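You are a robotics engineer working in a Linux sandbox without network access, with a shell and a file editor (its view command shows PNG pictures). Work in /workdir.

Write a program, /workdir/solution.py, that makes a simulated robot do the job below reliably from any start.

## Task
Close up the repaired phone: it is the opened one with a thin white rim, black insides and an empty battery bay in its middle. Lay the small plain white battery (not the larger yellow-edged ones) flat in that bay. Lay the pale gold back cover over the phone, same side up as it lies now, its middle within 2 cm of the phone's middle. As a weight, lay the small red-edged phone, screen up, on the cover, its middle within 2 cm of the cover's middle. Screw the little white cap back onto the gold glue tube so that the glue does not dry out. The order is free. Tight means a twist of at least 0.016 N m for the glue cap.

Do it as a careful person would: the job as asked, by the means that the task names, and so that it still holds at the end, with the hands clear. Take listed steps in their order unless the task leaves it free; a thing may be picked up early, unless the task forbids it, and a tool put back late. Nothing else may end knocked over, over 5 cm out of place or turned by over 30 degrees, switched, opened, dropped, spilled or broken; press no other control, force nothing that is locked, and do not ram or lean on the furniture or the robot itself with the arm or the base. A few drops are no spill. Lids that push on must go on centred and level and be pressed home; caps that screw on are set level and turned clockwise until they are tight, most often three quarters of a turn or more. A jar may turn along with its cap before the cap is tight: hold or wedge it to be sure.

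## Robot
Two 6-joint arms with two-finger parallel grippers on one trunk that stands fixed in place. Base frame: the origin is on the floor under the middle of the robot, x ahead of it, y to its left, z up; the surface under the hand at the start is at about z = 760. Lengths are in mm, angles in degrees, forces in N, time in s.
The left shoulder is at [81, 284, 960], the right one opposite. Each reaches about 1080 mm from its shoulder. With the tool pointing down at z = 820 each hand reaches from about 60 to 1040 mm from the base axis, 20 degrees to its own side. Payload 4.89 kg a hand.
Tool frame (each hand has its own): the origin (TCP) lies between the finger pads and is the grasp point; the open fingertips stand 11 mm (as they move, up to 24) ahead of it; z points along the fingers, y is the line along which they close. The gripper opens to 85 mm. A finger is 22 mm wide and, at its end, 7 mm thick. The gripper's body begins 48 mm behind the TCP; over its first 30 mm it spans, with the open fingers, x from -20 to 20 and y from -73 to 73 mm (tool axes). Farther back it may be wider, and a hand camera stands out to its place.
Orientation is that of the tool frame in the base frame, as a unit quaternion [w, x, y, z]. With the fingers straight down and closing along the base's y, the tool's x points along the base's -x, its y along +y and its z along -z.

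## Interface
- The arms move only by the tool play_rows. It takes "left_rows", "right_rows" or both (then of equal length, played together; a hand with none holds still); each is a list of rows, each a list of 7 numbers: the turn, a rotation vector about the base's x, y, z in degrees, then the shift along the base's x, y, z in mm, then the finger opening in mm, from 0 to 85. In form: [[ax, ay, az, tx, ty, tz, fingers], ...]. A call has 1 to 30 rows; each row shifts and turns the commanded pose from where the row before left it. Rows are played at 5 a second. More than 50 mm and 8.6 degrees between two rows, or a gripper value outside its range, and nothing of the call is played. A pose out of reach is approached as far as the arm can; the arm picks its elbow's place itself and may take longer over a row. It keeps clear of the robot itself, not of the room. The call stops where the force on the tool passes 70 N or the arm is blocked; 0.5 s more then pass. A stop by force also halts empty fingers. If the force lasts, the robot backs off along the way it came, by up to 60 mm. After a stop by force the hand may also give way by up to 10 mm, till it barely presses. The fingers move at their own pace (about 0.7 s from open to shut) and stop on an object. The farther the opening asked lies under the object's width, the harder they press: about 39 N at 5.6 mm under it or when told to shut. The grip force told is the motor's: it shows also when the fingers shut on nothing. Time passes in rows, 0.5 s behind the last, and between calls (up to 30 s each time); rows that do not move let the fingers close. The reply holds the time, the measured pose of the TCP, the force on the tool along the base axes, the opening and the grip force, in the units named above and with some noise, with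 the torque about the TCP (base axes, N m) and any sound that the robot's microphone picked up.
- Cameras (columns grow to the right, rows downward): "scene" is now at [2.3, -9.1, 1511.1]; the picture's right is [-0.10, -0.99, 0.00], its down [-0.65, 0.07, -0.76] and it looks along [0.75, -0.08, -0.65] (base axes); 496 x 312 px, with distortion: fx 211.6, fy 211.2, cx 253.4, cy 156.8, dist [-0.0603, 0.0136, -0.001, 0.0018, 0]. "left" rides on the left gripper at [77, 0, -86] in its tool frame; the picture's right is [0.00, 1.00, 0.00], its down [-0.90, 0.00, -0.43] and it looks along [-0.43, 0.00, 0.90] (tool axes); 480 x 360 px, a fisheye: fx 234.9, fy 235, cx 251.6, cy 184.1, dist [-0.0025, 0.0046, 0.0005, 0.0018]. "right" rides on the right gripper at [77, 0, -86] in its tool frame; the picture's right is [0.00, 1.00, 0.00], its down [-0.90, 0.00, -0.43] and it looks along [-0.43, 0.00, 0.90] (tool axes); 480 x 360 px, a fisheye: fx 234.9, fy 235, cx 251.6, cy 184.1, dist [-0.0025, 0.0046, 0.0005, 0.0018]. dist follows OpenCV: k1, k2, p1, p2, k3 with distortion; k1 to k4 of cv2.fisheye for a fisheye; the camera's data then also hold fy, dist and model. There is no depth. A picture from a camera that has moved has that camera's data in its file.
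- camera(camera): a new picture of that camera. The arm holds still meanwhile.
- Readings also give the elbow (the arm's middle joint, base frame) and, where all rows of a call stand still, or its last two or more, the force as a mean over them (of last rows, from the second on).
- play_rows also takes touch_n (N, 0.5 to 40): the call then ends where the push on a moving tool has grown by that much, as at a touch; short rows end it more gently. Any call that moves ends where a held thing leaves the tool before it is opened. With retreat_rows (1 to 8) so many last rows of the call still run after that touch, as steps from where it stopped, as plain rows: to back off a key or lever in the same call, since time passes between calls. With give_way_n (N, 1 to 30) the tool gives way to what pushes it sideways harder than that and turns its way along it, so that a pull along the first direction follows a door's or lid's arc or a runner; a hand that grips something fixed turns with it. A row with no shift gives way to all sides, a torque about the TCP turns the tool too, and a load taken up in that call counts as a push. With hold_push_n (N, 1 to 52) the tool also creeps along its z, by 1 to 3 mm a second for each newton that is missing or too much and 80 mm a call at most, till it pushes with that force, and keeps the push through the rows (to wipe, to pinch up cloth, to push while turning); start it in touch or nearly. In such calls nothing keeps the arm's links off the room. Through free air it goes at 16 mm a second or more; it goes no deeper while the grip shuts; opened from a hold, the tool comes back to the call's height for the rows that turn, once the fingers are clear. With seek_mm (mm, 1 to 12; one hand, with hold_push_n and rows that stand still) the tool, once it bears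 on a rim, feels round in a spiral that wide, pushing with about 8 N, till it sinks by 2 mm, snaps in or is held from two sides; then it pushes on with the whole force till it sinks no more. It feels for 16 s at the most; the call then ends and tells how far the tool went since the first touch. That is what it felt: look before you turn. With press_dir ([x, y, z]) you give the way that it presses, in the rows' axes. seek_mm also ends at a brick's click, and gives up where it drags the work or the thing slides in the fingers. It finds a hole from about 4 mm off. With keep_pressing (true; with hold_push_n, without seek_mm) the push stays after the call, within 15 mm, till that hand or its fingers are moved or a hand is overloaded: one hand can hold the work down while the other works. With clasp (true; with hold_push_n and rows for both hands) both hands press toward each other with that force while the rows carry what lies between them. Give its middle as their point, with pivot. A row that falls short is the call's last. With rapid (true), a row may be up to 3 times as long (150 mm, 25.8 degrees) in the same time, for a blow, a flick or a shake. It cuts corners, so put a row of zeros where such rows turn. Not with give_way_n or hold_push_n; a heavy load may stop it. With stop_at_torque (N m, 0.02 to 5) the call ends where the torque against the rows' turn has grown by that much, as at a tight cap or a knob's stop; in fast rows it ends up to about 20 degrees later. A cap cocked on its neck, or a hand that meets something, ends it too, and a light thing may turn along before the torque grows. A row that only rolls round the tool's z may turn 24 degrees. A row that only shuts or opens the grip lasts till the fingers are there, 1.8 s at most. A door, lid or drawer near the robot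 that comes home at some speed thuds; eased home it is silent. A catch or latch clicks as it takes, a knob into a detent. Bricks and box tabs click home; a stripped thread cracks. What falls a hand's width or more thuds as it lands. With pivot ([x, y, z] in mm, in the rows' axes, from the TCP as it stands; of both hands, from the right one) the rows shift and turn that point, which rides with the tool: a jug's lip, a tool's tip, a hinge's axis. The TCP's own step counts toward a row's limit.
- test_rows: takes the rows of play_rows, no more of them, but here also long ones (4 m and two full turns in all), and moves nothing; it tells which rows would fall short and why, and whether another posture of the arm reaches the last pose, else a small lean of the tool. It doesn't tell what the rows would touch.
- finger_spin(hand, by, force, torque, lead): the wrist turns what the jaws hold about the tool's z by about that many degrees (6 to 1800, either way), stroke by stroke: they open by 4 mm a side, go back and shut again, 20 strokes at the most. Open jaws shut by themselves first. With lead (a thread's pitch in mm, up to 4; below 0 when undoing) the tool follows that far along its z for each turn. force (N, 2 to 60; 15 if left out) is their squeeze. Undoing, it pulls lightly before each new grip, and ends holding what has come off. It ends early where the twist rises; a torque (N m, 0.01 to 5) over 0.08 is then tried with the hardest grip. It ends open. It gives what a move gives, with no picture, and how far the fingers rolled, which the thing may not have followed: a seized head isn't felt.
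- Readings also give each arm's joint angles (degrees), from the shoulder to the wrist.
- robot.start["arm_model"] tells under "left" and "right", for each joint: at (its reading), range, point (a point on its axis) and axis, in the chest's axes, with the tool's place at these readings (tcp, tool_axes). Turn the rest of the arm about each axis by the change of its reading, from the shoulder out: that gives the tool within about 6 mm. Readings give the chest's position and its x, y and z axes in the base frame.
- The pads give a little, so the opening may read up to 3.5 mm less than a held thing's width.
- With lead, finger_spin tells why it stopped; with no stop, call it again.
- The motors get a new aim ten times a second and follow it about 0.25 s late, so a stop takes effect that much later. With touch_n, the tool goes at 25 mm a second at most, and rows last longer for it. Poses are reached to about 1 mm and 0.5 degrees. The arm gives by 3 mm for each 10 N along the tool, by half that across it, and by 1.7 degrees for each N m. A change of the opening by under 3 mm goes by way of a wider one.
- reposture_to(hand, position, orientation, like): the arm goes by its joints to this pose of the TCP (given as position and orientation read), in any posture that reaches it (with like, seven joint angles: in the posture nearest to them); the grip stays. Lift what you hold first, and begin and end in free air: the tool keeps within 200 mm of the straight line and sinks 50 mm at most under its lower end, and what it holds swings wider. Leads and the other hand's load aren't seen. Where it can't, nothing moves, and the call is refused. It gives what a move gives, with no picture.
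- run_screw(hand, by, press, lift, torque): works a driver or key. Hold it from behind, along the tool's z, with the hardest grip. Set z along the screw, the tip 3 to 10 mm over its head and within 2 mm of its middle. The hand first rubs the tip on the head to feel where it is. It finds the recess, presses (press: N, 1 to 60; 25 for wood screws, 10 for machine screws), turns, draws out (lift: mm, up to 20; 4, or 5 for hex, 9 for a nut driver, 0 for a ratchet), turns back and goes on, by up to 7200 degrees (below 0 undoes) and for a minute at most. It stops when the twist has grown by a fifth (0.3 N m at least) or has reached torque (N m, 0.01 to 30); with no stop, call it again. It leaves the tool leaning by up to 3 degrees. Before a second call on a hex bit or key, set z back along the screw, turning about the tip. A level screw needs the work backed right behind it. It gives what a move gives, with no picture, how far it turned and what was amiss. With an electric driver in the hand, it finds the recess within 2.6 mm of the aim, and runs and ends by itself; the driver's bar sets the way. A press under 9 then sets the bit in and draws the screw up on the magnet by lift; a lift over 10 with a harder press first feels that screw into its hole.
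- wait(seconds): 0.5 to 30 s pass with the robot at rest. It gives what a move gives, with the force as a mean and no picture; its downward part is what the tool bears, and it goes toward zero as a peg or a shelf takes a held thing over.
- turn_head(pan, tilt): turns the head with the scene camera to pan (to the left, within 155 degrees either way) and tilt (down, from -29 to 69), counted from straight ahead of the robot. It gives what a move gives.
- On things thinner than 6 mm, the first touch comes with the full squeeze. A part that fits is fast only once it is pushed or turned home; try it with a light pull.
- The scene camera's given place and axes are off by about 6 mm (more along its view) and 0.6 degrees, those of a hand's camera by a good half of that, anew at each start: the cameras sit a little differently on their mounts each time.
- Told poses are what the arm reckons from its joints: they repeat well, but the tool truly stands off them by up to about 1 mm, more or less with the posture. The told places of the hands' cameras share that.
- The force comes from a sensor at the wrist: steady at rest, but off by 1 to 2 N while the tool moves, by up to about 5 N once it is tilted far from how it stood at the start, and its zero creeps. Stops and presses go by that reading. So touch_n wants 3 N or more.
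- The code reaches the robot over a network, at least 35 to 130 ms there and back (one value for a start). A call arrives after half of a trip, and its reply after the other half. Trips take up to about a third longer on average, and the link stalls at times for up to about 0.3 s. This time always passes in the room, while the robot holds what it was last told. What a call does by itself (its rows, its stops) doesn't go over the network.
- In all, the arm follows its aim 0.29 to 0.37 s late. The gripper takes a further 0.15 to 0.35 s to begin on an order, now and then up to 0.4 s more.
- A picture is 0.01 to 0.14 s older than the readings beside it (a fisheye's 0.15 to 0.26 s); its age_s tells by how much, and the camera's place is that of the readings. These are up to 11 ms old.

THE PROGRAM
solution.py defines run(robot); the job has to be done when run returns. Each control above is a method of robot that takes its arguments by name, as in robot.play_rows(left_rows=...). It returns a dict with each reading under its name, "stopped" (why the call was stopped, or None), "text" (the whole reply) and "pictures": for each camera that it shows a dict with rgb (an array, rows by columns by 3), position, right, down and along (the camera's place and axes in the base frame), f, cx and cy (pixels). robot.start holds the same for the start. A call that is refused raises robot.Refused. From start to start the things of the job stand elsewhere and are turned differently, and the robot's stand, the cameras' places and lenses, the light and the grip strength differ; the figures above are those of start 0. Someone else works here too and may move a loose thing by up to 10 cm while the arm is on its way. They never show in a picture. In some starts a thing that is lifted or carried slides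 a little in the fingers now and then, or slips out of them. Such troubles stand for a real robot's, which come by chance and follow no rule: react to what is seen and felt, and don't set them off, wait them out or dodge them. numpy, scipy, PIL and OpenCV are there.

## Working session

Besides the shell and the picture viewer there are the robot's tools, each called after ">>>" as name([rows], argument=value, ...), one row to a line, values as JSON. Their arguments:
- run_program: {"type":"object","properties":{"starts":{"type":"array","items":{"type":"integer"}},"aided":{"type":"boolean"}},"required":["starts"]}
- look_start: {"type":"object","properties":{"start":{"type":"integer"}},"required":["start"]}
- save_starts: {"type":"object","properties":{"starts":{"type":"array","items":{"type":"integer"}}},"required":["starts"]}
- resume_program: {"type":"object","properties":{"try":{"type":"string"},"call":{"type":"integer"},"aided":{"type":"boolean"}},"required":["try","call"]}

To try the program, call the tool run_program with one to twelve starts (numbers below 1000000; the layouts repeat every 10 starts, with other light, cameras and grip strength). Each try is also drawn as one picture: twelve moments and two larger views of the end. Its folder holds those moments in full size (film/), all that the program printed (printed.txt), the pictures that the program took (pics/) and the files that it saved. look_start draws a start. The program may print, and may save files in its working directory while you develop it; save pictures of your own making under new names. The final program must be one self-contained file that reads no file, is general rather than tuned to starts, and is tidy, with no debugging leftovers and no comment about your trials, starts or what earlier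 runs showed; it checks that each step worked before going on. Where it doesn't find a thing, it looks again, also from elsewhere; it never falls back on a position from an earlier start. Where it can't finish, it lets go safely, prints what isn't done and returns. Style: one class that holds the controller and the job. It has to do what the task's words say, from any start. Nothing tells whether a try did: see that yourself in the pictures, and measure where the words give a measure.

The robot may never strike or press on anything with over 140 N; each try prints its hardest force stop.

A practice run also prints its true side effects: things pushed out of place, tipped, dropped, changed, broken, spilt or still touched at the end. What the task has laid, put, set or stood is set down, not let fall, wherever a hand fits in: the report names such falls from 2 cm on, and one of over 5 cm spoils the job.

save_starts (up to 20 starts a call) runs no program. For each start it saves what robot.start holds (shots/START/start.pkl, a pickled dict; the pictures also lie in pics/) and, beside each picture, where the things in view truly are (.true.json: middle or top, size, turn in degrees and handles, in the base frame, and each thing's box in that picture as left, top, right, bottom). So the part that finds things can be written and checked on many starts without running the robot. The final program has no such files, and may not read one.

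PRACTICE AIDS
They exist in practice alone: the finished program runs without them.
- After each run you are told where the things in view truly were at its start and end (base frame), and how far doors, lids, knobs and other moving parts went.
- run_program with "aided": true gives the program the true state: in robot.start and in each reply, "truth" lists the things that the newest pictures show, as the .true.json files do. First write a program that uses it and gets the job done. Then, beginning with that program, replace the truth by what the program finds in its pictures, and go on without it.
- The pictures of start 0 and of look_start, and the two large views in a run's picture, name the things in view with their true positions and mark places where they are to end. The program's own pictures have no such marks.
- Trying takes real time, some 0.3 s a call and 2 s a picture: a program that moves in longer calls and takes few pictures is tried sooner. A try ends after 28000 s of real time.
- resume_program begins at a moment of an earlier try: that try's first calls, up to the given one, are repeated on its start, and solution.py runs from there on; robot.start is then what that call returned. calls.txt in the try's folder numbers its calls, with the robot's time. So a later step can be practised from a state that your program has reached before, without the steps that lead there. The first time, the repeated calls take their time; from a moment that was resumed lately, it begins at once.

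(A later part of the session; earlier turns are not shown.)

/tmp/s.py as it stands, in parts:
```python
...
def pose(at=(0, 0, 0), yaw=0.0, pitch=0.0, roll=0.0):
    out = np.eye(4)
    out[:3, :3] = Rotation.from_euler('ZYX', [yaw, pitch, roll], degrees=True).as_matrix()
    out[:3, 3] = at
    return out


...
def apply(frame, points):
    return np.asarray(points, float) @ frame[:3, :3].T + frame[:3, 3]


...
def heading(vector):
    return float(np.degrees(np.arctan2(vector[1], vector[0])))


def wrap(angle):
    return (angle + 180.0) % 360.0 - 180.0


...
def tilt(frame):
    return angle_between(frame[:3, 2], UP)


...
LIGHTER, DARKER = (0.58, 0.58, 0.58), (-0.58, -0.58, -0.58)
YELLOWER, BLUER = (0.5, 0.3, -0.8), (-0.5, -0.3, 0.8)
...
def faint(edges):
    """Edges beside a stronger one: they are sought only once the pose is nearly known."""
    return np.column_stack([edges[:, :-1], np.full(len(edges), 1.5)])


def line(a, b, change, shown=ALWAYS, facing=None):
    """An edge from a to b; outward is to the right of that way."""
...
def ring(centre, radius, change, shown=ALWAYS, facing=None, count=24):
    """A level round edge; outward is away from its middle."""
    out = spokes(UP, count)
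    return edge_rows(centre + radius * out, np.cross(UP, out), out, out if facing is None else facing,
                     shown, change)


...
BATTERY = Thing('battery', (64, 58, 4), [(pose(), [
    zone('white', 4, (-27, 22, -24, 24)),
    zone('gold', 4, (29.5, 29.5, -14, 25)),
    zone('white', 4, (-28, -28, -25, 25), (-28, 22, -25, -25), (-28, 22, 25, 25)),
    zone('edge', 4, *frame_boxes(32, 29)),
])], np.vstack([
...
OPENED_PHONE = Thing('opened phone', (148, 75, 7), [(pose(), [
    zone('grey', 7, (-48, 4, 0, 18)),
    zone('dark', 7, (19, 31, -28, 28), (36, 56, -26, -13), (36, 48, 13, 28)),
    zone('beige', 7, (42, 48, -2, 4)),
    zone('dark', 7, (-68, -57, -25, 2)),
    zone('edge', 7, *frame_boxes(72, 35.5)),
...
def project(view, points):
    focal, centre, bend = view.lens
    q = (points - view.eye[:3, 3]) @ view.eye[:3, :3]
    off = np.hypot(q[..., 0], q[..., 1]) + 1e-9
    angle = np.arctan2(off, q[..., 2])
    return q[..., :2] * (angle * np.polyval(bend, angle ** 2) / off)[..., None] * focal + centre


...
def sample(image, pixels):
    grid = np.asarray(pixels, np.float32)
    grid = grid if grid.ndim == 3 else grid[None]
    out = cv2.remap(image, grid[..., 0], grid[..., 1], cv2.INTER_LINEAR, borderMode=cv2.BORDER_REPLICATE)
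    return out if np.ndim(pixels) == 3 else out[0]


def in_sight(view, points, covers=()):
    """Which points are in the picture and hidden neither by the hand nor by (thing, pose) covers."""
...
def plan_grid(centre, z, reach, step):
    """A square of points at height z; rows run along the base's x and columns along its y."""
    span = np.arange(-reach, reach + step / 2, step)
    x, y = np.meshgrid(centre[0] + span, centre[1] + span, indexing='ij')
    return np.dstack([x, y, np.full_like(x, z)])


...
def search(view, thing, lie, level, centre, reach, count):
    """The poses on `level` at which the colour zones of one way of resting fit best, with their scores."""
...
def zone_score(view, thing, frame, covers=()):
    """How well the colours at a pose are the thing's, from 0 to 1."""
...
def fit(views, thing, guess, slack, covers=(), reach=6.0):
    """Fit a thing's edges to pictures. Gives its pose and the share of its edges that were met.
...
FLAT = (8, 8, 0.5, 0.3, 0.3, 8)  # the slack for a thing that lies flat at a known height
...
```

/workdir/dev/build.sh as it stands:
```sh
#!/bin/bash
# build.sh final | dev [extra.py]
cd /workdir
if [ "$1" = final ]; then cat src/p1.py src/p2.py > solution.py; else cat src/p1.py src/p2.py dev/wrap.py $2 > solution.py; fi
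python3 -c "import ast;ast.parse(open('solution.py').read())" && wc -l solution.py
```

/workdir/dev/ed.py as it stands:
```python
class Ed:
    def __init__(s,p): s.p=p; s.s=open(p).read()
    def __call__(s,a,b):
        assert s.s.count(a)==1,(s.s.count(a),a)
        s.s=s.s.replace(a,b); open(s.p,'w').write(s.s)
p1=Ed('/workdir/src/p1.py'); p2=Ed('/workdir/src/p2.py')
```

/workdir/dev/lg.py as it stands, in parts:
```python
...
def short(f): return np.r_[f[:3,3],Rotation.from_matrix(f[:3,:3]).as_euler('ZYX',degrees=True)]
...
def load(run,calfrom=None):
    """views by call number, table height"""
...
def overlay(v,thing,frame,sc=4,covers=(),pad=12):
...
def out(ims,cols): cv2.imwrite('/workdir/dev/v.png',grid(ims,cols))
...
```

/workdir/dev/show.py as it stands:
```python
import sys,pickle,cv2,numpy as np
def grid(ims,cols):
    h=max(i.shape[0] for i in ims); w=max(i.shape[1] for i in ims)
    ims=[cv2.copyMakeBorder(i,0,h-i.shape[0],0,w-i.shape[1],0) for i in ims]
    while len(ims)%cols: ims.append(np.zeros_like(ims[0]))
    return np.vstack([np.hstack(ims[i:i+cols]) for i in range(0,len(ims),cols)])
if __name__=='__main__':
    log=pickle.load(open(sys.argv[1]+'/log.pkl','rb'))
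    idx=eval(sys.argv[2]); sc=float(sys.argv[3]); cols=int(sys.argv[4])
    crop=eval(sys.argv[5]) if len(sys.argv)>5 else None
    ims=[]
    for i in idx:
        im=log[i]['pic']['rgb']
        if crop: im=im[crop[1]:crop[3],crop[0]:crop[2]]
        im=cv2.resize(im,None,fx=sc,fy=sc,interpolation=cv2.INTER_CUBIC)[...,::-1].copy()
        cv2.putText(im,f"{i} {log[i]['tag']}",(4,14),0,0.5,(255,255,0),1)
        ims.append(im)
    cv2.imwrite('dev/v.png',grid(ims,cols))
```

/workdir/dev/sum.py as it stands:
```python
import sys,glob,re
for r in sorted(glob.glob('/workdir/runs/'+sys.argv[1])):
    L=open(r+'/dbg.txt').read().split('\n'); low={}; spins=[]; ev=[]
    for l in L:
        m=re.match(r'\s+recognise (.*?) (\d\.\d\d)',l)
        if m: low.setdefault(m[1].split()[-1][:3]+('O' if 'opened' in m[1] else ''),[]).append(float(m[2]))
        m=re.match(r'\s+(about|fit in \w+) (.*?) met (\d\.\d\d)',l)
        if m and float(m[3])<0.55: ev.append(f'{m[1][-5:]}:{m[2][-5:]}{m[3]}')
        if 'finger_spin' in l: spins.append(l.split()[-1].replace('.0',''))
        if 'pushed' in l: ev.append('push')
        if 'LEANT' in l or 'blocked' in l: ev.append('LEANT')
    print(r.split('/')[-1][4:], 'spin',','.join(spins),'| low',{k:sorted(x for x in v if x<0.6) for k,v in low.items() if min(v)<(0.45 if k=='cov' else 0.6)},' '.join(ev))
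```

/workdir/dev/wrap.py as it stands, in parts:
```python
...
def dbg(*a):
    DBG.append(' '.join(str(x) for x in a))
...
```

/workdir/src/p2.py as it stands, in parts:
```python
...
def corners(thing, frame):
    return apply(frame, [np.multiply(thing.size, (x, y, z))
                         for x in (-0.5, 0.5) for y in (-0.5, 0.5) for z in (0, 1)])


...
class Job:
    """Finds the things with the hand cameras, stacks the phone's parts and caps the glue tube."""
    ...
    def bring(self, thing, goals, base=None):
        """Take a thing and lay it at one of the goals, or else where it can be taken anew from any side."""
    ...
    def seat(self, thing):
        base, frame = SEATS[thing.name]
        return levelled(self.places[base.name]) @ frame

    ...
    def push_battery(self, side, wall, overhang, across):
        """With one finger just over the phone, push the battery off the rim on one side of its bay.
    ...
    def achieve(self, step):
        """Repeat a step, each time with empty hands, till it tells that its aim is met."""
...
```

```bash
cd /workdir && python3 dev/sum.py '026*' | cut -c1-220; sed -n 1,75p runs/026_start63/dbg.txt | cut -c1-170
```

```text
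start62 spin 355,1,1 | low {'cap': [0.16, 0.16, 0.23]} 
start63 spin 344,1,1 | low {} 
start64 spin 344,1,1 | low {} 
start65 spin 360,1,6 | low {} 
start66 spin 354,1,1 | low {} 
start67 spin 352,1,1 | low {} 
start68 spin 354,1,1 | low {} 
start69 spin 352,1,6 | low {} 
start70 spin 354,1,1 | low {} 
start71 spin 357,1,1 | low {} push push
start72 spin 351,1,1 | low {} 
start73 spin 338,1,1 | low {} about:ttery0.39 push
  calibrate [-1.  -1.1 -3.6 -0.3  0.3  0.2] 757.7 654
[13] borders [752.   88.  757.7   0. ] [422.  568.  757.7  74. ] [360.  200.  757.7 180. ]
  calibrate [ 3.1  2.7 -0.3 -0.2 -0.2 -0.1] 760.3 404
[42] lower 34.0 True z=783.0 tips=760.7 F=[-0.5, 0.0, 1.0]
[42] table felt 760.7
  calibrate [ 0.5  0.2 -0.4  0.1 -0.1 -0. ] 760.7 1057
[46] lower 34.0 True z=781.8 tips=759.5 F=[-0.2, -0.1, 1.1]
[46] table felt 759.5
  calibrate [ 0.3  0.9 -1.3  0.1 -0.1  0. ] 759.5 1641
[46] survey opened phone[823.1 127.1 772.1   0.2] battery[426.3 332.4 760.3 -53.7] back cover[484.4  59.1 760.1   0.4] red phone[ 553.9 -157.   760.1    0.1] glue tube[ 6
  recognise opened phone 0.80 [823.5 127.8 772.    0.1   0.    0. ]
  recognise battery 0.74 [424.2 337.1 760.3 126.2   0.    0. ]
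[59] lower 19.0 True z=774.7 tips=759.9 F=[0.1, 0.5, 1.0]
[59] rise -0.4 least -0.2 opening 74
  about battery met 0.84 d=[-0.4  0.1 -0.1 -0.  -0.   0. ]
[66] picked battery left [  0.   -0.   19.5  -0.    0.  180. ] open 58.0 F 29.2 tool [ 425.1  337.6  779.5  126.4   -0.1 -179.4]
  about battery met 0.71 d=[-3.4  0.3 -0.4  0.3 -4.9  0.1]
  fit in lay opened phone met 0.87 d=[ 0.6 -0.4  0.1  0.2 -0.   0. ]
[70] lower 35.0 True z=798.5 tips=779.3 F=[0.1, 0.3, 1.0]
[72] set down goal [805.3 126.3 776.    0.3   0.    0. ]
  recognise opened phone 0.92 [823.8 127.3 772.2   0.4   0.    0. ]
  recognise battery 0.80 [ 804.1  126.1  775.9 -179.8    0.     0. ]
[79] lower 19.7 True z=793.2 tips=778.4 F=[0.5, 0.2, 1.2]
[79] rise 2.5 least 3.3 opening 74
  about battery met 0.80 d=[ 0.1 -0.3 -0.2  0.1 -0.2  0. ]
[83] pick TROUBLE the fingers cannot get down beside the battery
  recognise opened phone 0.89 [823.3 127.2 772.    0.3   0.    0. ]
  recognise battery 0.96 [ 804.1  126.1  775.8 -179.8    0.     0. ]
[91] lower 19.6 True z=791.3 tips=778.7 F=[-0.3, 0.1, 1.6]
[91] rise 2.7 least 3.2 opening 80
  about battery met 0.95 d=[-0.3  1.5 -0.1 -0.2 -0.   0.2]
[94] pick TROUBLE the fingers cannot get down beside the battery
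  recognise opened phone 0.90 [823.8 127.5 772.2   0.4   0.    0. ]
  recognise battery 0.75 [ 803.9  126.3  775.9 -179.7    0.     0. ]
[102] lower 19.1 True z=793.1 tips=778.4 F=[0.0, 0.2, 1.1]
[102] rise 2.4 least 3.3 opening 74
  about battery met 0.87 d=[ 0.4 -0.1 -0.1 -0.1 -0.   0. ]
[108] pick TROUBLE the fingers missed the battery
  recognise opened phone 0.85 [823.4 127.2 771.9   0.4   0.    0. ]
  recognise battery 0.90 [804.4 128.2 775.5 179.5   0.    0. ]
[116] lower 19.1 True z=792.4 tips=777.7 F=[-0.2, -0.8, 1.2]
[116] rise 2.1 least 3.4 opening 74
  about battery met 0.89 d=[-0.  -0.3 -0.3  0.  -0.1 -0. ]
[123] pick TROUBLE the fingers missed the battery
  recognise opened phone 0.87 [823.3 127.7 771.9   0.2   0.    0. ]
  recognise battery 0.93 [804.1 129.5 775.6 179.9   0.    0. ]
[133] lower 20.5 True z=791.2 tips=778.6 F=[-0.3, 0.2, 1.1]
[133] rise 2.8 least 3.3 opening 80
  about battery met 0.89 d=[-0.4  1.  -0.2 -0.1 -0.  -0.1]
[137] pick TROUBLE the fingers cannot get down beside the battery
  recognise opened phone 0.89 [823.5 127.7 771.9   0.3   0.    0. ]
  recognise battery 0.85 [804.3 129.6 775.5 179.7   0.    0. ]
[146] lower 19.3 True z=790.8 tips=778.2 F=[0.0, -0.1, 1.1]
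[146] rise 2.5 least 3.4 opening 80
  about battery met 0.94 d=[ 0.3  0.5  0.   0.5 -0.   0.1]
[150] pick TROUBLE the fingers cannot get down beside the battery
  recognise opened phone 0.93 [823.8 127.9 772.2   0.3   0.    0. ]
  recognise battery 0.84 [804.4 129.9 775.9 179.6   0.    0. ]
[158] lower 19.5 True z=793.0 tips=778.3 F=[-0.1, 0.2, 0.8]
[158] rise 2.2 least 3.2 opening 74
  about battery met 0.90 d=[ 0.2  0.6 -0.2  0.6 -0.1  0. ]
[163] pick TROUBLE the fingers missed the battery
  recognise opened phone 0.88 [823.8 129.  772.   -0.6   0.    0. ]
  recognise battery 0.86 [804.4 131.1 775.7 179.3   0.    0. ]
[171] lower 20.4 True z=791.1 tips=778.4 F=[-0.4, -0.3, 1.4]
[171] rise 2.7 least 3.3 opening 80
  about battery met 0.88 d=[-0.5  0.9 -0.2 -0.2  0.  -0.1]
[175] pick TROUBLE the fingers cannot get down beside the battery
  recognise glue tube 0.88 [ 668.5 -102.5  760.    44.7    0.     0. ]
  recognise glue cap 0.96 [ 670.8 -230.   760.5    0.4    0.     0. ]
[189] lower 39.9 True z=783.1 tips=760.5 F=[-1.2, 0.1, 1.2]
[189] rise -0.1 least -7.1 opening 36
  about glue cap met 0.94 d=[ 0.   0.4  0.   0.  -0.  -0. ]
[193] picked glue cap right [ -0.   0.  31. 180.   0. 180.] open 10.4 F 17.9 tool [ 670.5 -229.   791.5 -179.2   -0.  -179.7]
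[197] lower 31.4 True z=780.9 tips=759.5 F=[0.2, 0.8, 0.8]
```

View /workdir/runs/026_start63/film.png

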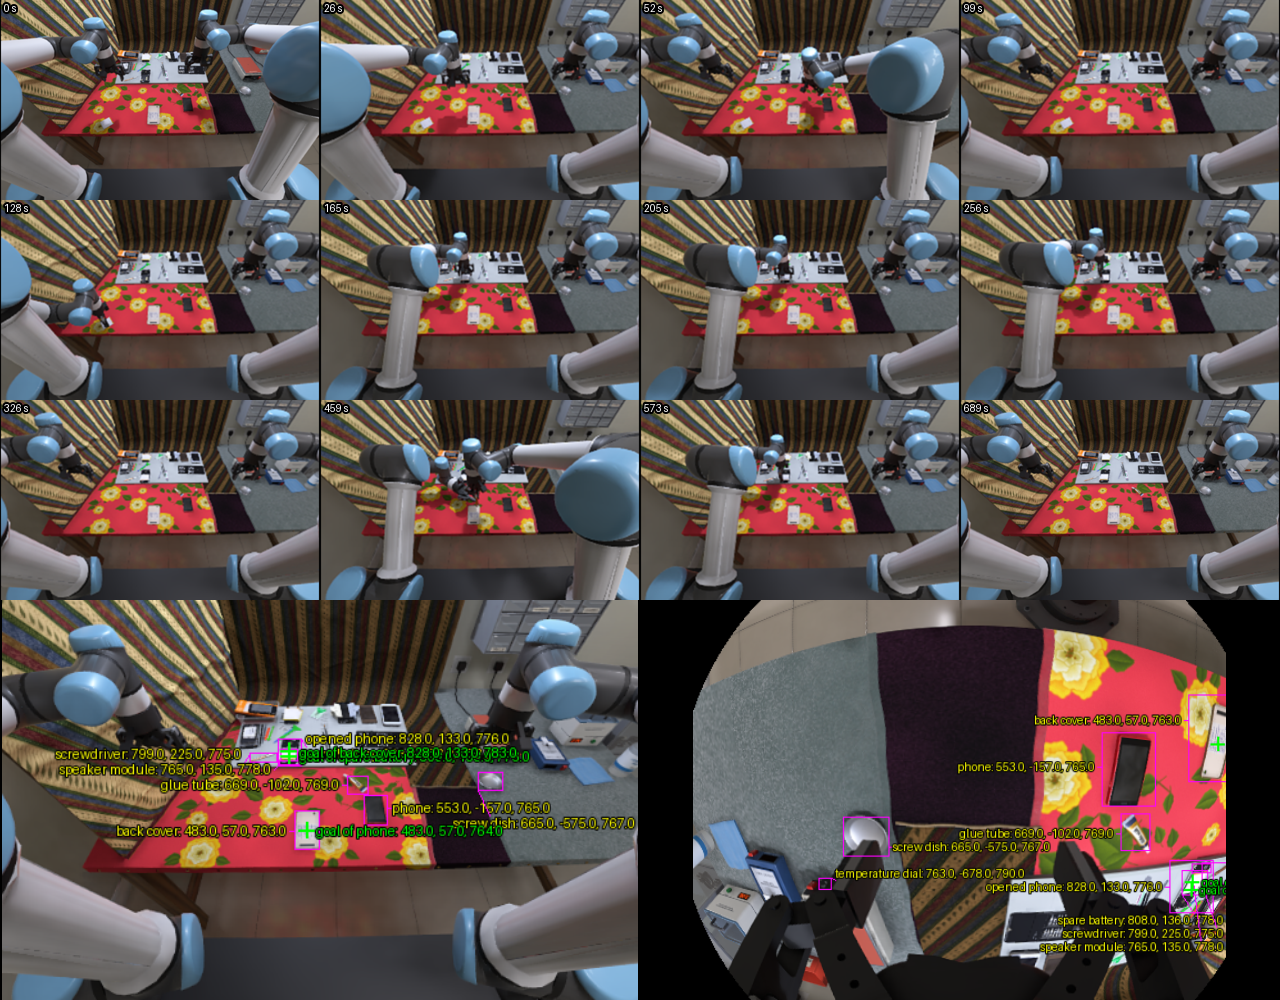

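```bash
cd /workdir && cat > dev/t19.py <<'E'
from lg import *
V,z,log=load('026_start63')
idx=[i for i in V if 46<i<80]; print(idx)
a=pose((424.2,337.1,760.3),126.2); 
vs=[V[i] for i in idx[2:4]]
for yaw in (126.2,-53.8):
    g=pose((426.3,332.4,760.3),yaw)
    f,m=fit(vs,BATTERY,g,FLAT); print(short(f),m,[zone_score(v,BATTERY,f) for v in vs])
b=f
ims=[overlay(v,BATTERY,f,3,pad=25) for f in (a,b) for v in vs]
vs=[V[i] for i in idx[-2:]]
ims+=[overlay(v,BATTERY,pose((804.1,126.1,775.9),-179.8),3,pad=25) for v in vs]
out(ims,2)
E
cd dev && python3 t19.py
```

```text
[48, 50, 52, 54, 62, 68, 74, 76]
[426.7 333.6 760.4 126.1  -0.    0. ] 0.7053571428571429 [0.0006583374342881143, 0.0006577603635378182]
[426.9 333.4 760.4 -53.9  -0.   -0. ] 0.8035714285714286 [0.7688652276992798, 1.0]
```

View /workdir/dev/v.png

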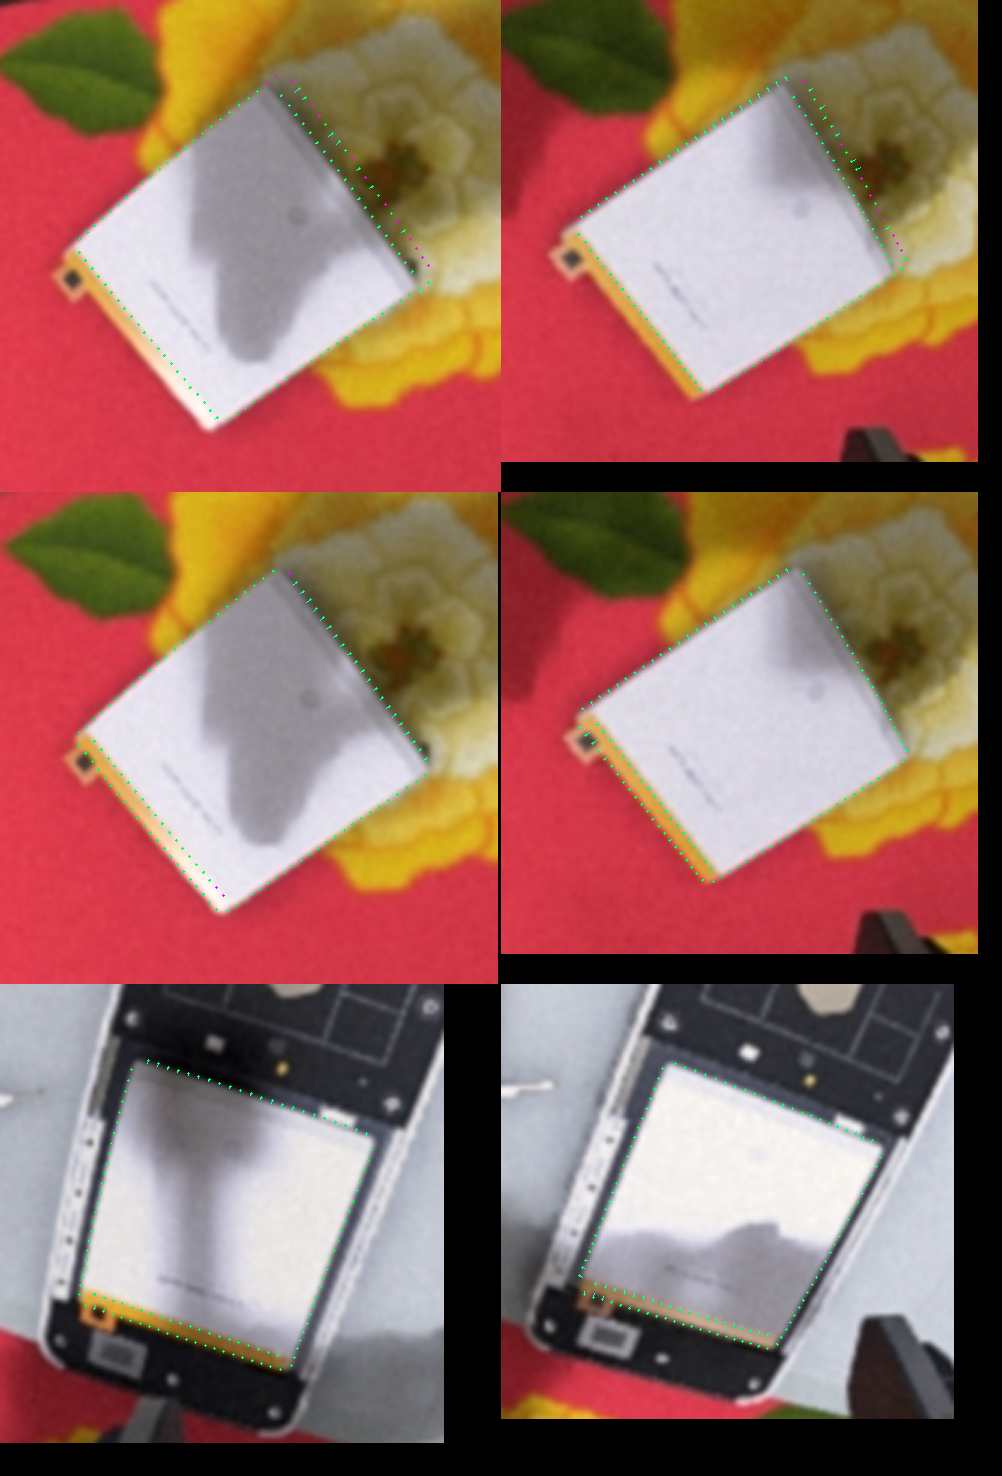

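```bash
cd /workdir && cat > dev/t20.py <<'E'
from lg import *
import glob,re
ims=[]
for run in ['026_start63','026_start64','026_start66','026_start70','025_start51','025_start57']:
    V,z,log=load(run)
    idx=[i for i in V if 46<i]
    L=open(f'/workdir/runs/{run}/dbg.txt').read()
    m=re.search(r'recognise battery \S+ \[(.*?)\]',L); p=np.array(m[1].split(),float)
    if run.endswith('63'): p[:4]=(426.9,333.4,760.4,-53.9)
    f=pose(p[:3],p[3])
    v=[V[i] for i in idx[:6] if in_sight(V[i],corners(BATTERY,f)).all() and np.linalg.norm(V[i].eye[:3,3]-f[:3,3])<200]
    for w in v[:2]:
        g=apply(f,plan_grid((31,-21),4,12,0.1))
        im=sample(w.rgb,project(w,g)).clip(0,255).astype(np.uint8)[...,::-1].copy()
        for k in range(0,241,20): cv2.line(im,(k,0),(k,5),(255,255,0)); cv2.line(im,(0,k),(5,k),(255,255,0))
        ims.append(im)
out(ims,4)
E
cd dev && python3 t20.py
```

```text
(no output)
```

View /workdir/dev/v.png

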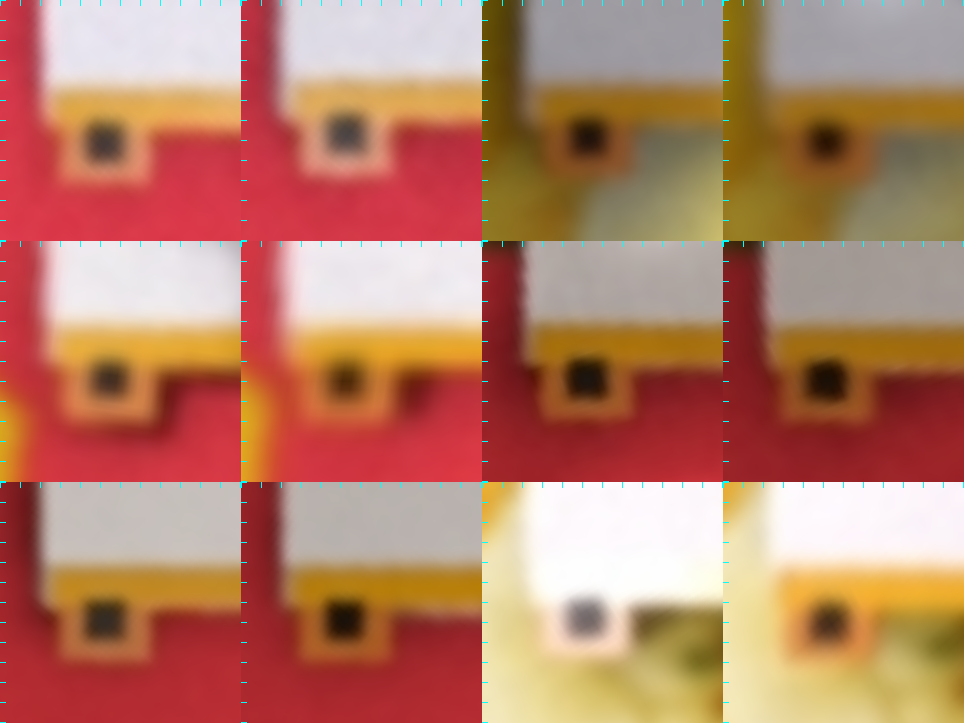

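```bash
cd /workdir/dev && cat > t21.py <<'E'
from lg import *
import glob,re
B0=BATTERY
B1=BATTERY._replace(edges=np.vstack([BATTERY.edges,faint(ring((33,-22.6,4),2.1,LIGHTER))]))
def rate(vs,B,g):
    f,m=fit(vs,B,g,FLAT,(),3.0); return m*np.mean([zone_score(v,B,f) for v in vs])
for run in sorted(os.path.basename(r) for r in glob.glob('/workdir/runs/02[456]_*')):
    V,z,log=load(run)
    idx=[i for i in V if 46<i]
    L=open(f'/workdir/runs/{run}/dbg.txt').read()
    m=re.search(r'recognise battery \S+ \[(.*?)\]',L); p=np.array(m[1].split(),float)
    if run.endswith('63'): p[:4]=(426.9,333.4,760.4,-53.9)
    f=pose(p[:3],p[3])
    vs=[V[i] for i in idx[:6] if in_sight(V[i],corners(BATTERY,f)).all() and np.linalg.norm(V[i].eye[:3,3]-f[:3,3])<200][:2]
    if len(vs)<2: continue
    print(run[9:],*['%.2f/%.2f'%(rate(vs,B,f),rate(vs,B,f@pose((-4.3,0,0),180))) for B in (B0,B1)],end=' | ')
E
python3 t21.py
```

```text
44 1.00/0.00 1.00/0.00 | 45 0.97/0.00 0.97/0.00 | 46 0.89/0.00 0.91/0.00 | 47 0.90/0.00 0.92/0.00 | 48 0.98/0.00 0.98/0.00 | 49 0.69/0.65 0.69/0.54 | 50 0.96/0.00 0.91/0.00 | 51 0.97/0.00 0.98/0.00 | 52 1.00/0.00 1.00/0.00 | 53 0.98/0.81 0.98/0.68 | 54 1.00/0.00 1.00/0.00 | 55 0.78/0.00 0.77/0.00 | 56 0.96/0.00 0.97/0.00 | 57 0.90/0.00 0.91/0.00 | 58 0.98/0.00 0.99/0.00 | 59 0.99/0.67 0.99/0.55 | 60 0.98/0.00 0.99/0.00 | 61 0.94/0.00 0.93/0.00 | 62 1.00/0.00 1.00/0.00 | 63 0.71/0.75 0.73/0.63 | 64 0.99/0.00 0.96/0.00 | 65 0.98/0.00 0.98/0.00 | 66 0.90/0.00 0.89/0.00 | 67 0.87/0.00 0.88/0.00 | 68 0.95/0.00 0.96/0.00 | 69 0.93/0.61 0.94/0.52 | 70 0.99/0.00 0.99/0.00 | 71 0.96/0.00 0.97/0.00 | 72 1.00/0.00 1.00/0.00 | 73 0.83/0.74 0.85/0.62 | 
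```

```bash
cd /workdir/dev && python3 - <<'E'
from ed import *
p1("""    line((27.7, -26, 4), (27.7, 26, 4), YELLOWER),
""","""    line((27.7, -26, 4), (27.7, 26, 4), YELLOWER), faint(ring((33, -22.6, 4), 2.1, LIGHTER)),
""")
p2("""def levelled_placeholder""","""x""") if False else None
p1("""def angle_between(a, b):""",'''def skew(frame):
    """How far a pose is turned about the vertical; end for end counts as straight."""
    return abs(wrap(2 * heading(frame[:3, 0]))) / 2


def angle_between(a, b):''')
p2("""        askew = abs(wrap(2 * heading(error[:3, 0]))) / 2
        return np.linalg.norm(error[:2, 3]) < 10 and abs(error[2, 3]) < 7 and askew < 10 and tilt(error) < 12""",
"""        return np.linalg.norm(error[:2, 3]) < 10 and abs(error[2, 3]) < 7 and skew(error) < 10 and tilt(error) < 12""")
p2("""        askew, sides = abs(heading(error[:3, 0])), []
""","""        sides = []
""")
p2("np.interp(askew, (2, 5)","np.interp(skew(error), (2, 5)")
p2("< 26 and askew < 25 and","< 26 and skew(error) < 25 and")
p2("if not (near and self.push_battery(","if not (near and len(self.pushed) < 6 and self.push_battery(")
p2("self.pushed = set()  #","self.pushed = []  #")
p2("self.pushed.add(side)","self.pushed.append(side)")
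E
cd .. && sed -n '/picked red phone/,$p' runs/026_start62/dbg.txt | cut -c1-150 | head -64
```

```text
[109] picked red phone left [ -4.    0.   20.2 180.    0.  180. ] open 62.0 F 30.1 tool [ 510.7   -4.2  781.  -179.5   -0.3  179.7]
  [110] t=231.3 play_rows: stopped in row 14 (left hand): the held thing left the tool; the commanded pose is now the 
  [112] t=234.2 play_rows: stopped in row 1 (left hand): the held thing left the tool; the commanded pose is now the  
  recognise red phone 0.86 [922.3 120.3 781.1   1.3  -0.1  -1. ]
  recognise red phone 0.86 [922.3 120.3 781.1   1.3  -0.1  -1. ]
  recognise back cover 0.55 [923.  123.6 780.1   0.6   0.    0. ]
  recognise glue tube 0.83 [ 768.4 -103.2  760.2   44.5    0.     0. ]
  recognise glue cap 0.96 [ 770.2 -229.5  760.4   29.3    0.     0. ]
[131] lower 39.3 True z=783.0 tips=760.3 F=[0.4, -0.2, 1.2]
[131] rise -0.1 least -7.0 opening 36
  about glue cap met 0.89 d=[ 0.4  0.1  0.   0.   0.  -0. ]
[137] picked glue cap right [ -0.   0.  31. 150.   0. 180.] open 10.3 F 18.1 tool [ 770.3 -229.4  791.6  179.    -0.2  179.9]
[141] lower 31.1 True z=781.8 tips=760.5 F=[0.0, 0.7, 0.0]
[141] rise 0.2 least -0.2 opening 46
  about glue tube met 0.87 d=[-0.4 -0.3  0.1  0.2 -0.1 -0. ]
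[145] picked glue tube left [ 10.   -0.   24.3  -0.    0.  180. ] open 22.4 F 20.0 tool [ 775.4  -96.5  785.    44.7   -0.1 -179.5]
  about glue tube met 0.85 d=[ 1.6 -0.3  1.2 -0.3  0.   0. ]
  about glue tube met 0.79 d=[-1.2 -0.6  0.7  0.1 -0.3  0.1]
  [151] t=318.8 play_rows: stopped in row 8 (right hand): the held thing left the tool; the commanded pose is now the 
[152] find_neck TROUBLE the glue cap slipped out of the fingers
[162] lower 35.0 True z=784.9 tips=761.1 F=[0.1, -0.1, 0.4]
[164] set down goal [ 768.4 -103.2  760.1   44.5    0.     0. ]
  recognise glue tube 0.92 [ 767.  -103.   760.    44.6    0.     0. ]
  recognise glue cap 0.23 [518.7 -42.2 783.8  44.6  86.6 180. ]
  recognise glue cap 0.16 [696.7 -96.9 777.8 120.7   0.   -0. ]
  recognise glue cap 0.16 [696.7 -96.9 777.8 120.7   0.   -0. ]
  recognise glue cap 0.94 [ 637.1 -191.   760.5   28.8    0.     0. ]
[190] lower 39.7 True z=783.0 tips=760.2 F=[0.0, -0.4, 0.5]
[190] rise -0.2 least -7.0 opening 36
  about glue cap met 0.76 d=[ 0.2  0.   0.1  0.   0.1 -0. ]
[198] picked glue cap right [ -0.   0.  31. 150.   0. 180.] open 10.3 F 18.5 tool [ 636.6 -190.4  791.4  178.7    0.  -179.9]
[202] lower 31.6 True z=781.6 tips=760.2 F=[-0.1, 0.3, 0.7]
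[202] rise 0.2 least -0.1 opening 46
  about glue tube met 0.94 d=[-0.2 -0.3  0.   0.1 -0.   0. ]
[205] picked glue tube left [ 10.   -0.   24.3  -0.    0.  180. ] open 22.4 F 17.3 tool [ 773.8  -96.1  784.6   44.6    0.2 -179.9]
  about glue tube met 0.82 d=[ 1.5 -0.3  1.5 -0.4  0.   0.1]
  about glue tube met 0.78 d=[-0.7 -0.1  0.2 -0.1  0.1  0.1]
  about nozzle met 0.94 d=[-1.1 -0.9  0.4  0.   0.   0. ]
[214] neck [624.6  39.3 881.2]
[218] lower 32.0 True z=913.4 tips=889.4 F=[0.4, -0.2, 0.5]
  [221] t=498.4 finger_spin: the twist at the wrist rose to the torque asked for 355.0
  [222] t=510.4 finger_spin: the twist at the wrist rose to the torque asked for 1.0
  [223] t=523.0 finger_spin: the twist at the wrist rose to the torque asked for 1.0
[233] lower 35.0 True z=785.0 tips=761.2 F=[1.2, 0.9, 0.4]
[235] set down goal [ 768.4 -103.2  760.1   44.5    0.     0. ]
  recognise glue tube 0.87 [ 767.  -103.1  760.2   44.2    0.     0. ]
  recognise glue tube 0.87 [ 767.  -103.1  760.2   44.2    0.     0. ]
  recognise red phone 0.75 [922.2 120.2 780.9   1.3   0.    0. ]
  recognise back cover 0.67 [923.  123.3 780.1   0.4   0.    0. ]
```

```bash
cd /workdir && cat > dev/flip.py <<'E'

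_stack_up = Job.stack_up
_first = [True]
def stack_up(s, thing):
    if thing is BATTERY and _first[0]:
        _first[0] = False
        k = int(abs(s.robot.start['left_position'][0]) * 10) % 3
        off = [(0, 0, 0), (5, 0, 3), (-4, 6, 3)][k]
        print('flip', off)
        return s.bring(thing, [s.seat(thing) @ pose(off, 180)], OPENED_PHONE)
    return _stack_up(s, thing)
Job.stack_up = stack_up
def SETUP(job):
    job.achieve(job.survey); print(job.achieve(job.close_phone))
E
dev/build.sh dev dev/flip.py
```

```text
1661 solution.py
```

>>> run_program(starts=[63,53,49,66])

```text
start 63: the program ran to its end; ended at 275 s after 143 calls; force stops 0; side effects: none; picture: runs/027_start63/film.png
truly, at the start (base frame, mm): spare battery middle [429.0, 331.0, 762.0], turned -144.0 degrees; battery bay top [805.0, 126.0, 776.0], turned -90.0 degrees; back cover middle [483.0, 57.0, 763.0], turned -90.0 degrees; opened phone middle [824.0, 127.0, 776.0], turned -90.0 degrees; phone middle [553.0, -157.0, 765.0], turned -90.0 degrees; glue tube middle [669.0, -103.0, 769.0], turned -45.0 degrees; glue cap middle [670.0, -230.0, 771.0], turned -90.0 degrees; screwdriver middle [799.0, 225.0, 775.0], turned -155.0 degrees; speaker module middle [761.0, 127.0, 778.0], turned -90.0 degrees; opening strip middle [829.0, -31.0, 772.0], turned -85.0 degrees; bit wallet middle [895.0, -202.0, 778.0], turned -93.0 degrees; wallet flap middle [889.0, -305.0, 773.0], turned to 0.0 degrees (shut 178.0, open 0.0); tweezer leg middle [839.0, 17.0, 776.0], turned to -0.0 degrees (shut 0.0, open 3.0); dust brush middle [902.0, -12.0, 775.0], turned -82.0 degrees; board cover middle [868.0, 127.0, 778.0], turned -90.0 degrees; backless phone middle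 [928.0, 301.0, 783.0], turned -87.0 degrees
truly, at the end (base frame, mm): battery bay top [805.0, 126.0, 776.0], turned -90.0 degrees; back cover middle [824.0, 126.0, 783.0], turned -90.0 degrees; opened phone middle [824.0, 127.0, 776.0], turned -90.0 degrees; phone middle [824.0, 126.0, 786.0], turned -90.0 degrees; glue tube middle [669.0, -103.0, 769.0], turned -45.0 degrees; tweezer leg middle [839.0, 17.0, 776.0], turned to -0.0 degrees (shut 0.0, open 3.0); tweezers middle [848.0, 18.0, 772.0], turned -106.0 degrees; speaker module middle [761.0, 127.0, 778.0], turned -90.0 degrees; pointed spudger middle [880.0, -3.0, 775.0], turned -81.0 degrees; case opener middle [936.0, 143.0, 776.0], turned -127.0 degrees; nylon spudger middle [930.0, 159.0, 774.0], turned -126.0 degrees; dust brush middle [902.0, -12.0, 775.0], turned -82.0 degrees; opening strip middle [829.0, -31.0, 772.0], turned -85.0 degrees; screwdriver middle [799.0, 225.0, 775.0], turned -155.0 degrees; SIM tray middle [972.0, 168.0, 773.0], turned -43.0 degrees; pry lever middle [943.0, 218.0, 774.0], turned -97.0 degrees
truly, parts that move: wallet flap turns from 178 (shut) to 0 (open) degrees: 0 at the start, 0 to 0 on the way, 0 at the end; tweezer leg turns from 0 (shut) to 3 (open) degrees: -0 at the start, -0 to -0 on the way, -0 at the end; swivel cap turns from 0 (shut) to 360 (open) degrees: 0 at the start, 0 to 0 on the way, 0 at the end; temperature dial turns from 0 (shut) to 120 (open) degrees: 0 at the start, 0 to 0 on the way, 0 at the end
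flip (-4, 6, 3)
The battery is not where it was.
True
calls 144 t 274.7 cpu 43

start 53: the program ran to its end; ended at 320 s after 177 calls; force stops 0; side effects: none; picture: runs/027_start53/film.png
truly, at the start (base frame, mm): spare battery middle [429.0, 331.0, 762.0], turned -144.0 degrees; battery bay top [805.0, 126.0, 776.0], turned -90.0 degrees; back cover middle [483.0, 57.0, 763.0], turned -90.0 degrees; opened phone middle [824.0, 127.0, 776.0], turned -90.0 degrees; phone middle [553.0, -157.0, 765.0], turned -90.0 degrees; glue tube middle [669.0, -103.0, 769.0], turned -45.0 degrees; glue cap middle [670.0, -230.0, 771.0], turned -90.0 degrees; screwdriver middle [799.0, 225.0, 775.0], turned -155.0 degrees; speaker module middle [761.0, 127.0, 778.0], turned -90.0 degrees; wallet flap middle [889.0, -305.0, 773.0], turned to 0.0 degrees (shut 178.0, open 0.0); bit wallet middle [895.0, -202.0, 778.0], turned -93.0 degrees; board cover middle [868.0, 127.0, 778.0], turned -90.0 degrees; screw dish middle [665.0, -575.0, 767.0], turned -90.0 degrees; backless phone middle [928.0, 301.0, 783.0], turned -87.0 degrees; long phone frame middle [927.0, 299.0, 775.0], turned -85.0 degrees; tweezer leg middle [839.0, 17.0, 776.0], turned to -0.0 degrees (shut 0.0, open 3.0)
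truly, at the end (base frame, mm): battery bay top [805.0, 126.0, 776.0], turned -90.0 degrees; back cover middle [825.0, 126.0, 783.0], turned -90.0 degrees; opened phone middle [824.0, 127.0, 776.0], turned -90.0 degrees; phone middle [825.0, 126.0, 786.0], turned -90.0 degrees; glue tube middle [669.0, -103.0, 769.0], turned -45.0 degrees; tweezer leg middle [839.0, 17.0, 776.0], turned to -0.0 degrees (shut 0.0, open 3.0); tweezers middle [848.0, 18.0, 772.0], turned -106.0 degrees; speaker module middle [761.0, 127.0, 778.0], turned -90.0 degrees; pointed spudger middle [880.0, -3.0, 775.0], turned -81.0 degrees; case opener middle [936.0, 143.0, 776.0], turned -127.0 degrees; nylon spudger middle [930.0, 159.0, 774.0], turned -126.0 degrees; dust brush middle [902.0, -12.0, 775.0], turned -82.0 degrees; opening strip middle [829.0, -31.0, 772.0], turned -85.0 degrees; screwdriver middle [799.0, 225.0, 775.0], turned -155.0 degrees; SIM tray middle [972.0, 168.0, 773.0], turned -43.0 degrees; pry lever middle [943.0, 218.0, 774.0], turned -97.0 degrees
truly, parts that move: wallet flap turns from 178 (shut) to 0 (open) degrees: 0 at the start, 0 to 0 on the way, 0 at the end; tweezer leg turns from 0 (shut) to 3 (open) degrees: -0 at the start, -0 to -0 on the way, -0 at the end; swivel cap turns from 0 (shut) to 360 (open) degrees: 0 at the start, 0 to 0 on the way, 0 at the end; temperature dial turns from 0 (shut) to 120 (open) degrees: 0 at the start, 0 to 0 on the way, 0 at the end
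flip (-4, 6, 3)
The battery slipped out of the fingers.
The battery slipped out of the fingers.
True
calls 178 t 319.9 cpu 46

start 49: the program ran to its end; ended at 248 s after 119 calls; force stops 0; side effects: none; picture: runs/027_start49/film.png
truly, at the start (base frame, mm): spare battery middle [776.0, 436.0, 762.0], turned -22.0 degrees; battery bay top [905.0, 226.0, 776.0], turned -90.0 degrees; back cover middle [538.0, 233.0, 763.0], turned -90.0 degrees; opened phone middle [924.0, 227.0, 776.0], turned -90.0 degrees; phone middle [635.0, -39.0, 765.0], turned -90.0 degrees; glue tube middle [769.0, -3.0, 769.0], turned -45.0 degrees; glue cap middle [770.0, -130.0, 771.0], turned -90.0 degrees; opening strip middle [930.0, 69.0, 772.0], turned -85.0 degrees; screwdriver middle [899.0, 325.0, 775.0], turned -155.0 degrees; bit wallet middle [995.0, -102.0, 778.0], turned -93.0 degrees; tweezer leg middle [939.0, 117.0, 776.0], turned to -0.0 degrees (shut 0.0, open 3.0); speaker module middle [861.0, 227.0, 778.0], turned -90.0 degrees; wallet flap middle [989.0, -205.0, 773.0], turned to 0.0 degrees (shut 178.0, open 0.0); pointed spudger middle [980.0, 97.0, 775.0], turned -81.0 degrees; dust brush middle [1002.0, 88.0, 775.0], turned -82.0 degrees
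truly, at the end (base frame, mm): battery bay top [905.0, 226.0, 776.0], turned -90.0 degrees; back cover middle [924.0, 226.0, 783.0], turned -90.0 degrees; opened phone middle [924.0, 227.0, 776.0], turned -90.0 degrees; phone middle [924.0, 227.0, 786.0], turned -90.0 degrees; glue tube middle [769.0, -3.0, 769.0], turned -45.0 degrees; board cover middle [968.0, 227.0, 778.0], turned -90.0 degrees; nylon spudger middle [1030.0, 259.0, 774.0], turned -126.0 degrees; case opener middle [1036.0, 243.0, 776.0], turned -127.0 degrees; screwdriver middle [899.0, 325.0, 775.0], turned -155.0 degrees; pry lever middle [1043.0, 318.0, 774.0], turned -97.0 degrees; pry stick middle [1039.0, 332.0, 773.0], turned -94.0 degrees; SIM tray middle [1072.0, 268.0, 773.0], turned -43.0 degrees; chip middle [1080.0, 235.0, 773.0], turned -96.0 degrees; tweezer leg middle [939.0, 117.0, 776.0], turned to -0.0 degrees (shut 0.0, open 3.0); steel spudger middle [1043.0, 345.0, 773.0], turned -90.0 degrees; tweezers middle [948.0, 118.0, 772.0], turned -106.0 degrees
truly, parts that move: tweezer leg turns from 0 (shut) to 3 (open) degrees: -0 at the start, -0 to -0 on the way, -0 at the end; wallet flap turns from 178 (shut) to 0 (open) degrees: 0 at the start, 0 to 0 on the way, 0 at the end; temperature dial turns from 0 (shut) to 120 (open) degrees: 0 at the start, 0 to 0 on the way, 0 at the end; swivel cap turns from 0 (shut) to 360 (open) degrees: 0 at the start, 0 to 0 on the way, 0 at the end
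flip (0, 0, 0)
True
calls 120 t 248.2 cpu 42

start 66: the program ran to its end; ended at 236 s after 125 calls; force stops 0; side effects: none; picture: runs/027_start66/film.png
truly, at the start (base frame, mm): spare battery middle [516.0, 356.0, 762.0], turned 9.0 degrees; battery bay top [855.0, 126.0, 776.0], turned -90.0 degrees; back cover middle [657.0, -4.0, 763.0], turned -90.0 degrees; opened phone middle [874.0, 127.0, 776.0], turned -90.0 degrees; phone middle [558.0, 75.0, 765.0], turned -90.0 degrees; glue tube middle [719.0, -103.0, 769.0], turned -45.0 degrees; glue cap middle [720.0, -230.0, 771.0], turned -90.0 degrees; screwdriver middle [849.0, 225.0, 775.0], turned -155.0 degrees; speaker module middle [811.0, 127.0, 778.0], turned -90.0 degrees; opening strip middle [879.0, -31.0, 772.0], turned -85.0 degrees; bit wallet middle [945.0, -202.0, 778.0], turned -93.0 degrees; wallet flap middle [939.0, -305.0, 773.0], turned to 0.0 degrees (shut 178.0, open 0.0); tweezer leg middle [889.0, 17.0, 776.0], turned to -0.0 degrees (shut 0.0, open 3.0); pointed spudger middle [930.0, -3.0, 775.0], turned -81.0 degrees; board cover middle [918.0, 127.0, 778.0], turned -90.0 degrees; dust brush middle [952.0, -12.0, 775.0], turned -82.0 degrees
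truly, at the end (base frame, mm): battery bay top [855.0, 126.0, 776.0], turned -90.0 degrees; back cover middle [874.0, 126.0, 783.0], turned -91.0 degrees; opened phone middle [874.0, 127.0, 776.0], turned -90.0 degrees; phone middle [873.0, 127.0, 786.0], turned -90.0 degrees; glue tube middle [719.0, -103.0, 769.0], turned -45.0 degrees; tweezer leg middle [889.0, 17.0, 776.0], turned to -0.0 degrees (shut 0.0, open 3.0); tweezers middle [898.0, 18.0, 772.0], turned -106.0 degrees; speaker module middle [811.0, 127.0, 778.0], turned -90.0 degrees; pointed spudger middle [930.0, -3.0, 775.0], turned -81.0 degrees; case opener middle [986.0, 143.0, 776.0], turned -127.0 degrees; nylon spudger middle [980.0, 159.0, 774.0], turned -126.0 degrees; dust brush middle [952.0, -12.0, 775.0], turned -82.0 degrees; opening strip middle [879.0, -31.0, 772.0], turned -85.0 degrees; screwdriver middle [849.0, 225.0, 775.0], turned -155.0 degrees; SIM tray middle [1022.0, 168.0, 773.0], turned -43.0 degrees; pry lever middle [993.0, 218.0, 774.0], turned -97.0 degrees
truly, parts that move: wallet flap turns from 178 (shut) to 0 (open) degrees: 0 at the start, 0 to 0 on the way, 0 at the end; tweezer leg turns from 0 (shut) to 3 (open) degrees: -0 at the start, -0 to -0 on the way, -0 at the end; swivel cap turns from 0 (shut) to 360 (open) degrees: 0 at the start, 0 to 0 on the way, 0 at the end; power key slides from 0 (shut) to 1 (open) mm: -0 at the start, -0 to -0 on the way, -0 at the end
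flip (0, 0, 0)
True
calls 126 t 236.1 cpu 41
```

```bash
cd /workdir && for s in 63 53 49 66; do echo == $s; grep -E 'recognise battery|pushed|about battery|TROUBLE|left the tool|picked battery' runs/027_start$s/dbg.txt | cut -c1-130; done
```

```text
== 63
  recognise battery 0.81 [427.1 333.1 760.  -54.    0.    0. ]
  about battery met 0.19 d=[-0.4 -0.5  0.   0.2  0.  -0. ]
[61] pick TROUBLE the battery is not where it was
  recognise battery 0.80 [487.7 321.6 760.2 -55.2   2.7  -0.3]
  recognise battery 0.87 [487.3 322.4 759.9 -55.3   0.    0. ]
  about battery met 0.84 d=[ 0.7 -0.3 -0.1  0.   0.3  0.1]
[85] picked battery left [ -0.    0.   19.5 180.    0.  180. ] open 58.0 F 29.5 tool [ 487.8  321.9  779.3  124.6    0.3 -179.9]
  about battery met 0.96 d=[0.5 0.6 0.3 0.  0.3 0.2]
  recognise battery 0.92 [803.3 126.6 775.7   0.1   0.    0. ]
== 53
  recognise battery 0.86 [427.7 332.6 761.2 -54.    0.    0. ]
  about battery met 0.99 d=[ 1.3 -0.2 -0.1 -0.2  0.4  0. ]
[66] picked battery left [ -0.    0.   19.5 180.    0.  180. ] open 58.0 F 35.3 tool [428.5 331.5 780.  126.5  -0.1 179.9]
  [67] t=152.2 play_rows: stopped in row 10 (left hand): the held thing left the tool; the commanded pose is now the 
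  recognise battery 0.99 [ 583.   253.3  761.2 -100.9    0.     0. ]
  recognise battery 0.90 [ 583.   253.6  761.1 -100.9    0.     0. ]
  about battery met 0.94 d=[ 1.4 -0.2 -0.  -0.2  0.3  0. ]
[91] picked battery left [ -0.    0.   19.5 180.    0.  180. ] open 58.0 F 35.2 tool [582.3 252.1 780.1  79.1   0.  180. ]
  [92] t=187.9 play_rows: stopped in row 13 (left hand): the held thing left the tool; the commanded pose is now the 
  recognise battery 0.97 [733.5 172.6 772.5 -30.9 -20.8   0.5]
  recognise battery 0.89 [664.3 155.1 761.1 -32.4   0.    0. ]
  recognise battery 0.97 [664.6 155.2 761.2 -32.2   0.    0. ]
  about battery met 0.94 d=[ 1.5 -0.2  0.  -0.3  0.3  0. ]
[119] picked battery left [ -0.    0.   19.5 180.    0.  180. ] open 58.0 F 35.1 tool [ 666.1  154.2  780.1  147.5    0.3 -180. ]
  about battery met 0.99 d=[-1.2  0.   0.8  0.  -0.   0.2]
  recognise battery 0.97 [804.5 125.6 777.6   0.1   0.    0. ]
== 49
  recognise battery 0.91 [775.1 433.7 760.2  67.5   0.    0. ]
  about battery met 0.96 d=[-0.4  0.2 -0.1  0.  -0.1 -0. ]
[65] picked battery left [  0.   -0.   19.5  -0.    0.  180. ] open 58.0 F 17.8 tool [774.2 433.8 779.4  67.8  -0.1 179.9]
  about battery met 0.95 d=[-0.4 -0.1 -0.4  0.2 -0.1  0. ]
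  recognise battery 0.92 [903.9 226.  776.4 179.9   0.    0. ]
== 66
  recognise battery 0.92 [516.8 354.2 760.6  98.6   0.    0. ]
  about battery met 0.85 d=[-0.2  0.3  0.  -0.  -0.1 -0. ]
[67] picked battery left [  0.   -0.   19.5  -0.    0.  180. ] open 58.1 F 25.2 tool [516.1 354.2 780.5  98.5  -0.2 180. ]
  about battery met 0.92 d=[-0.4 -0.3  0.3  0.  -0.1 -0.1]
  recognise battery 0.98 [855.9 125.5 776.  179.6   0.    0. ]
```

```bash
cd /workdir && dev/build.sh dev
```

```text
1647 solution.py
```

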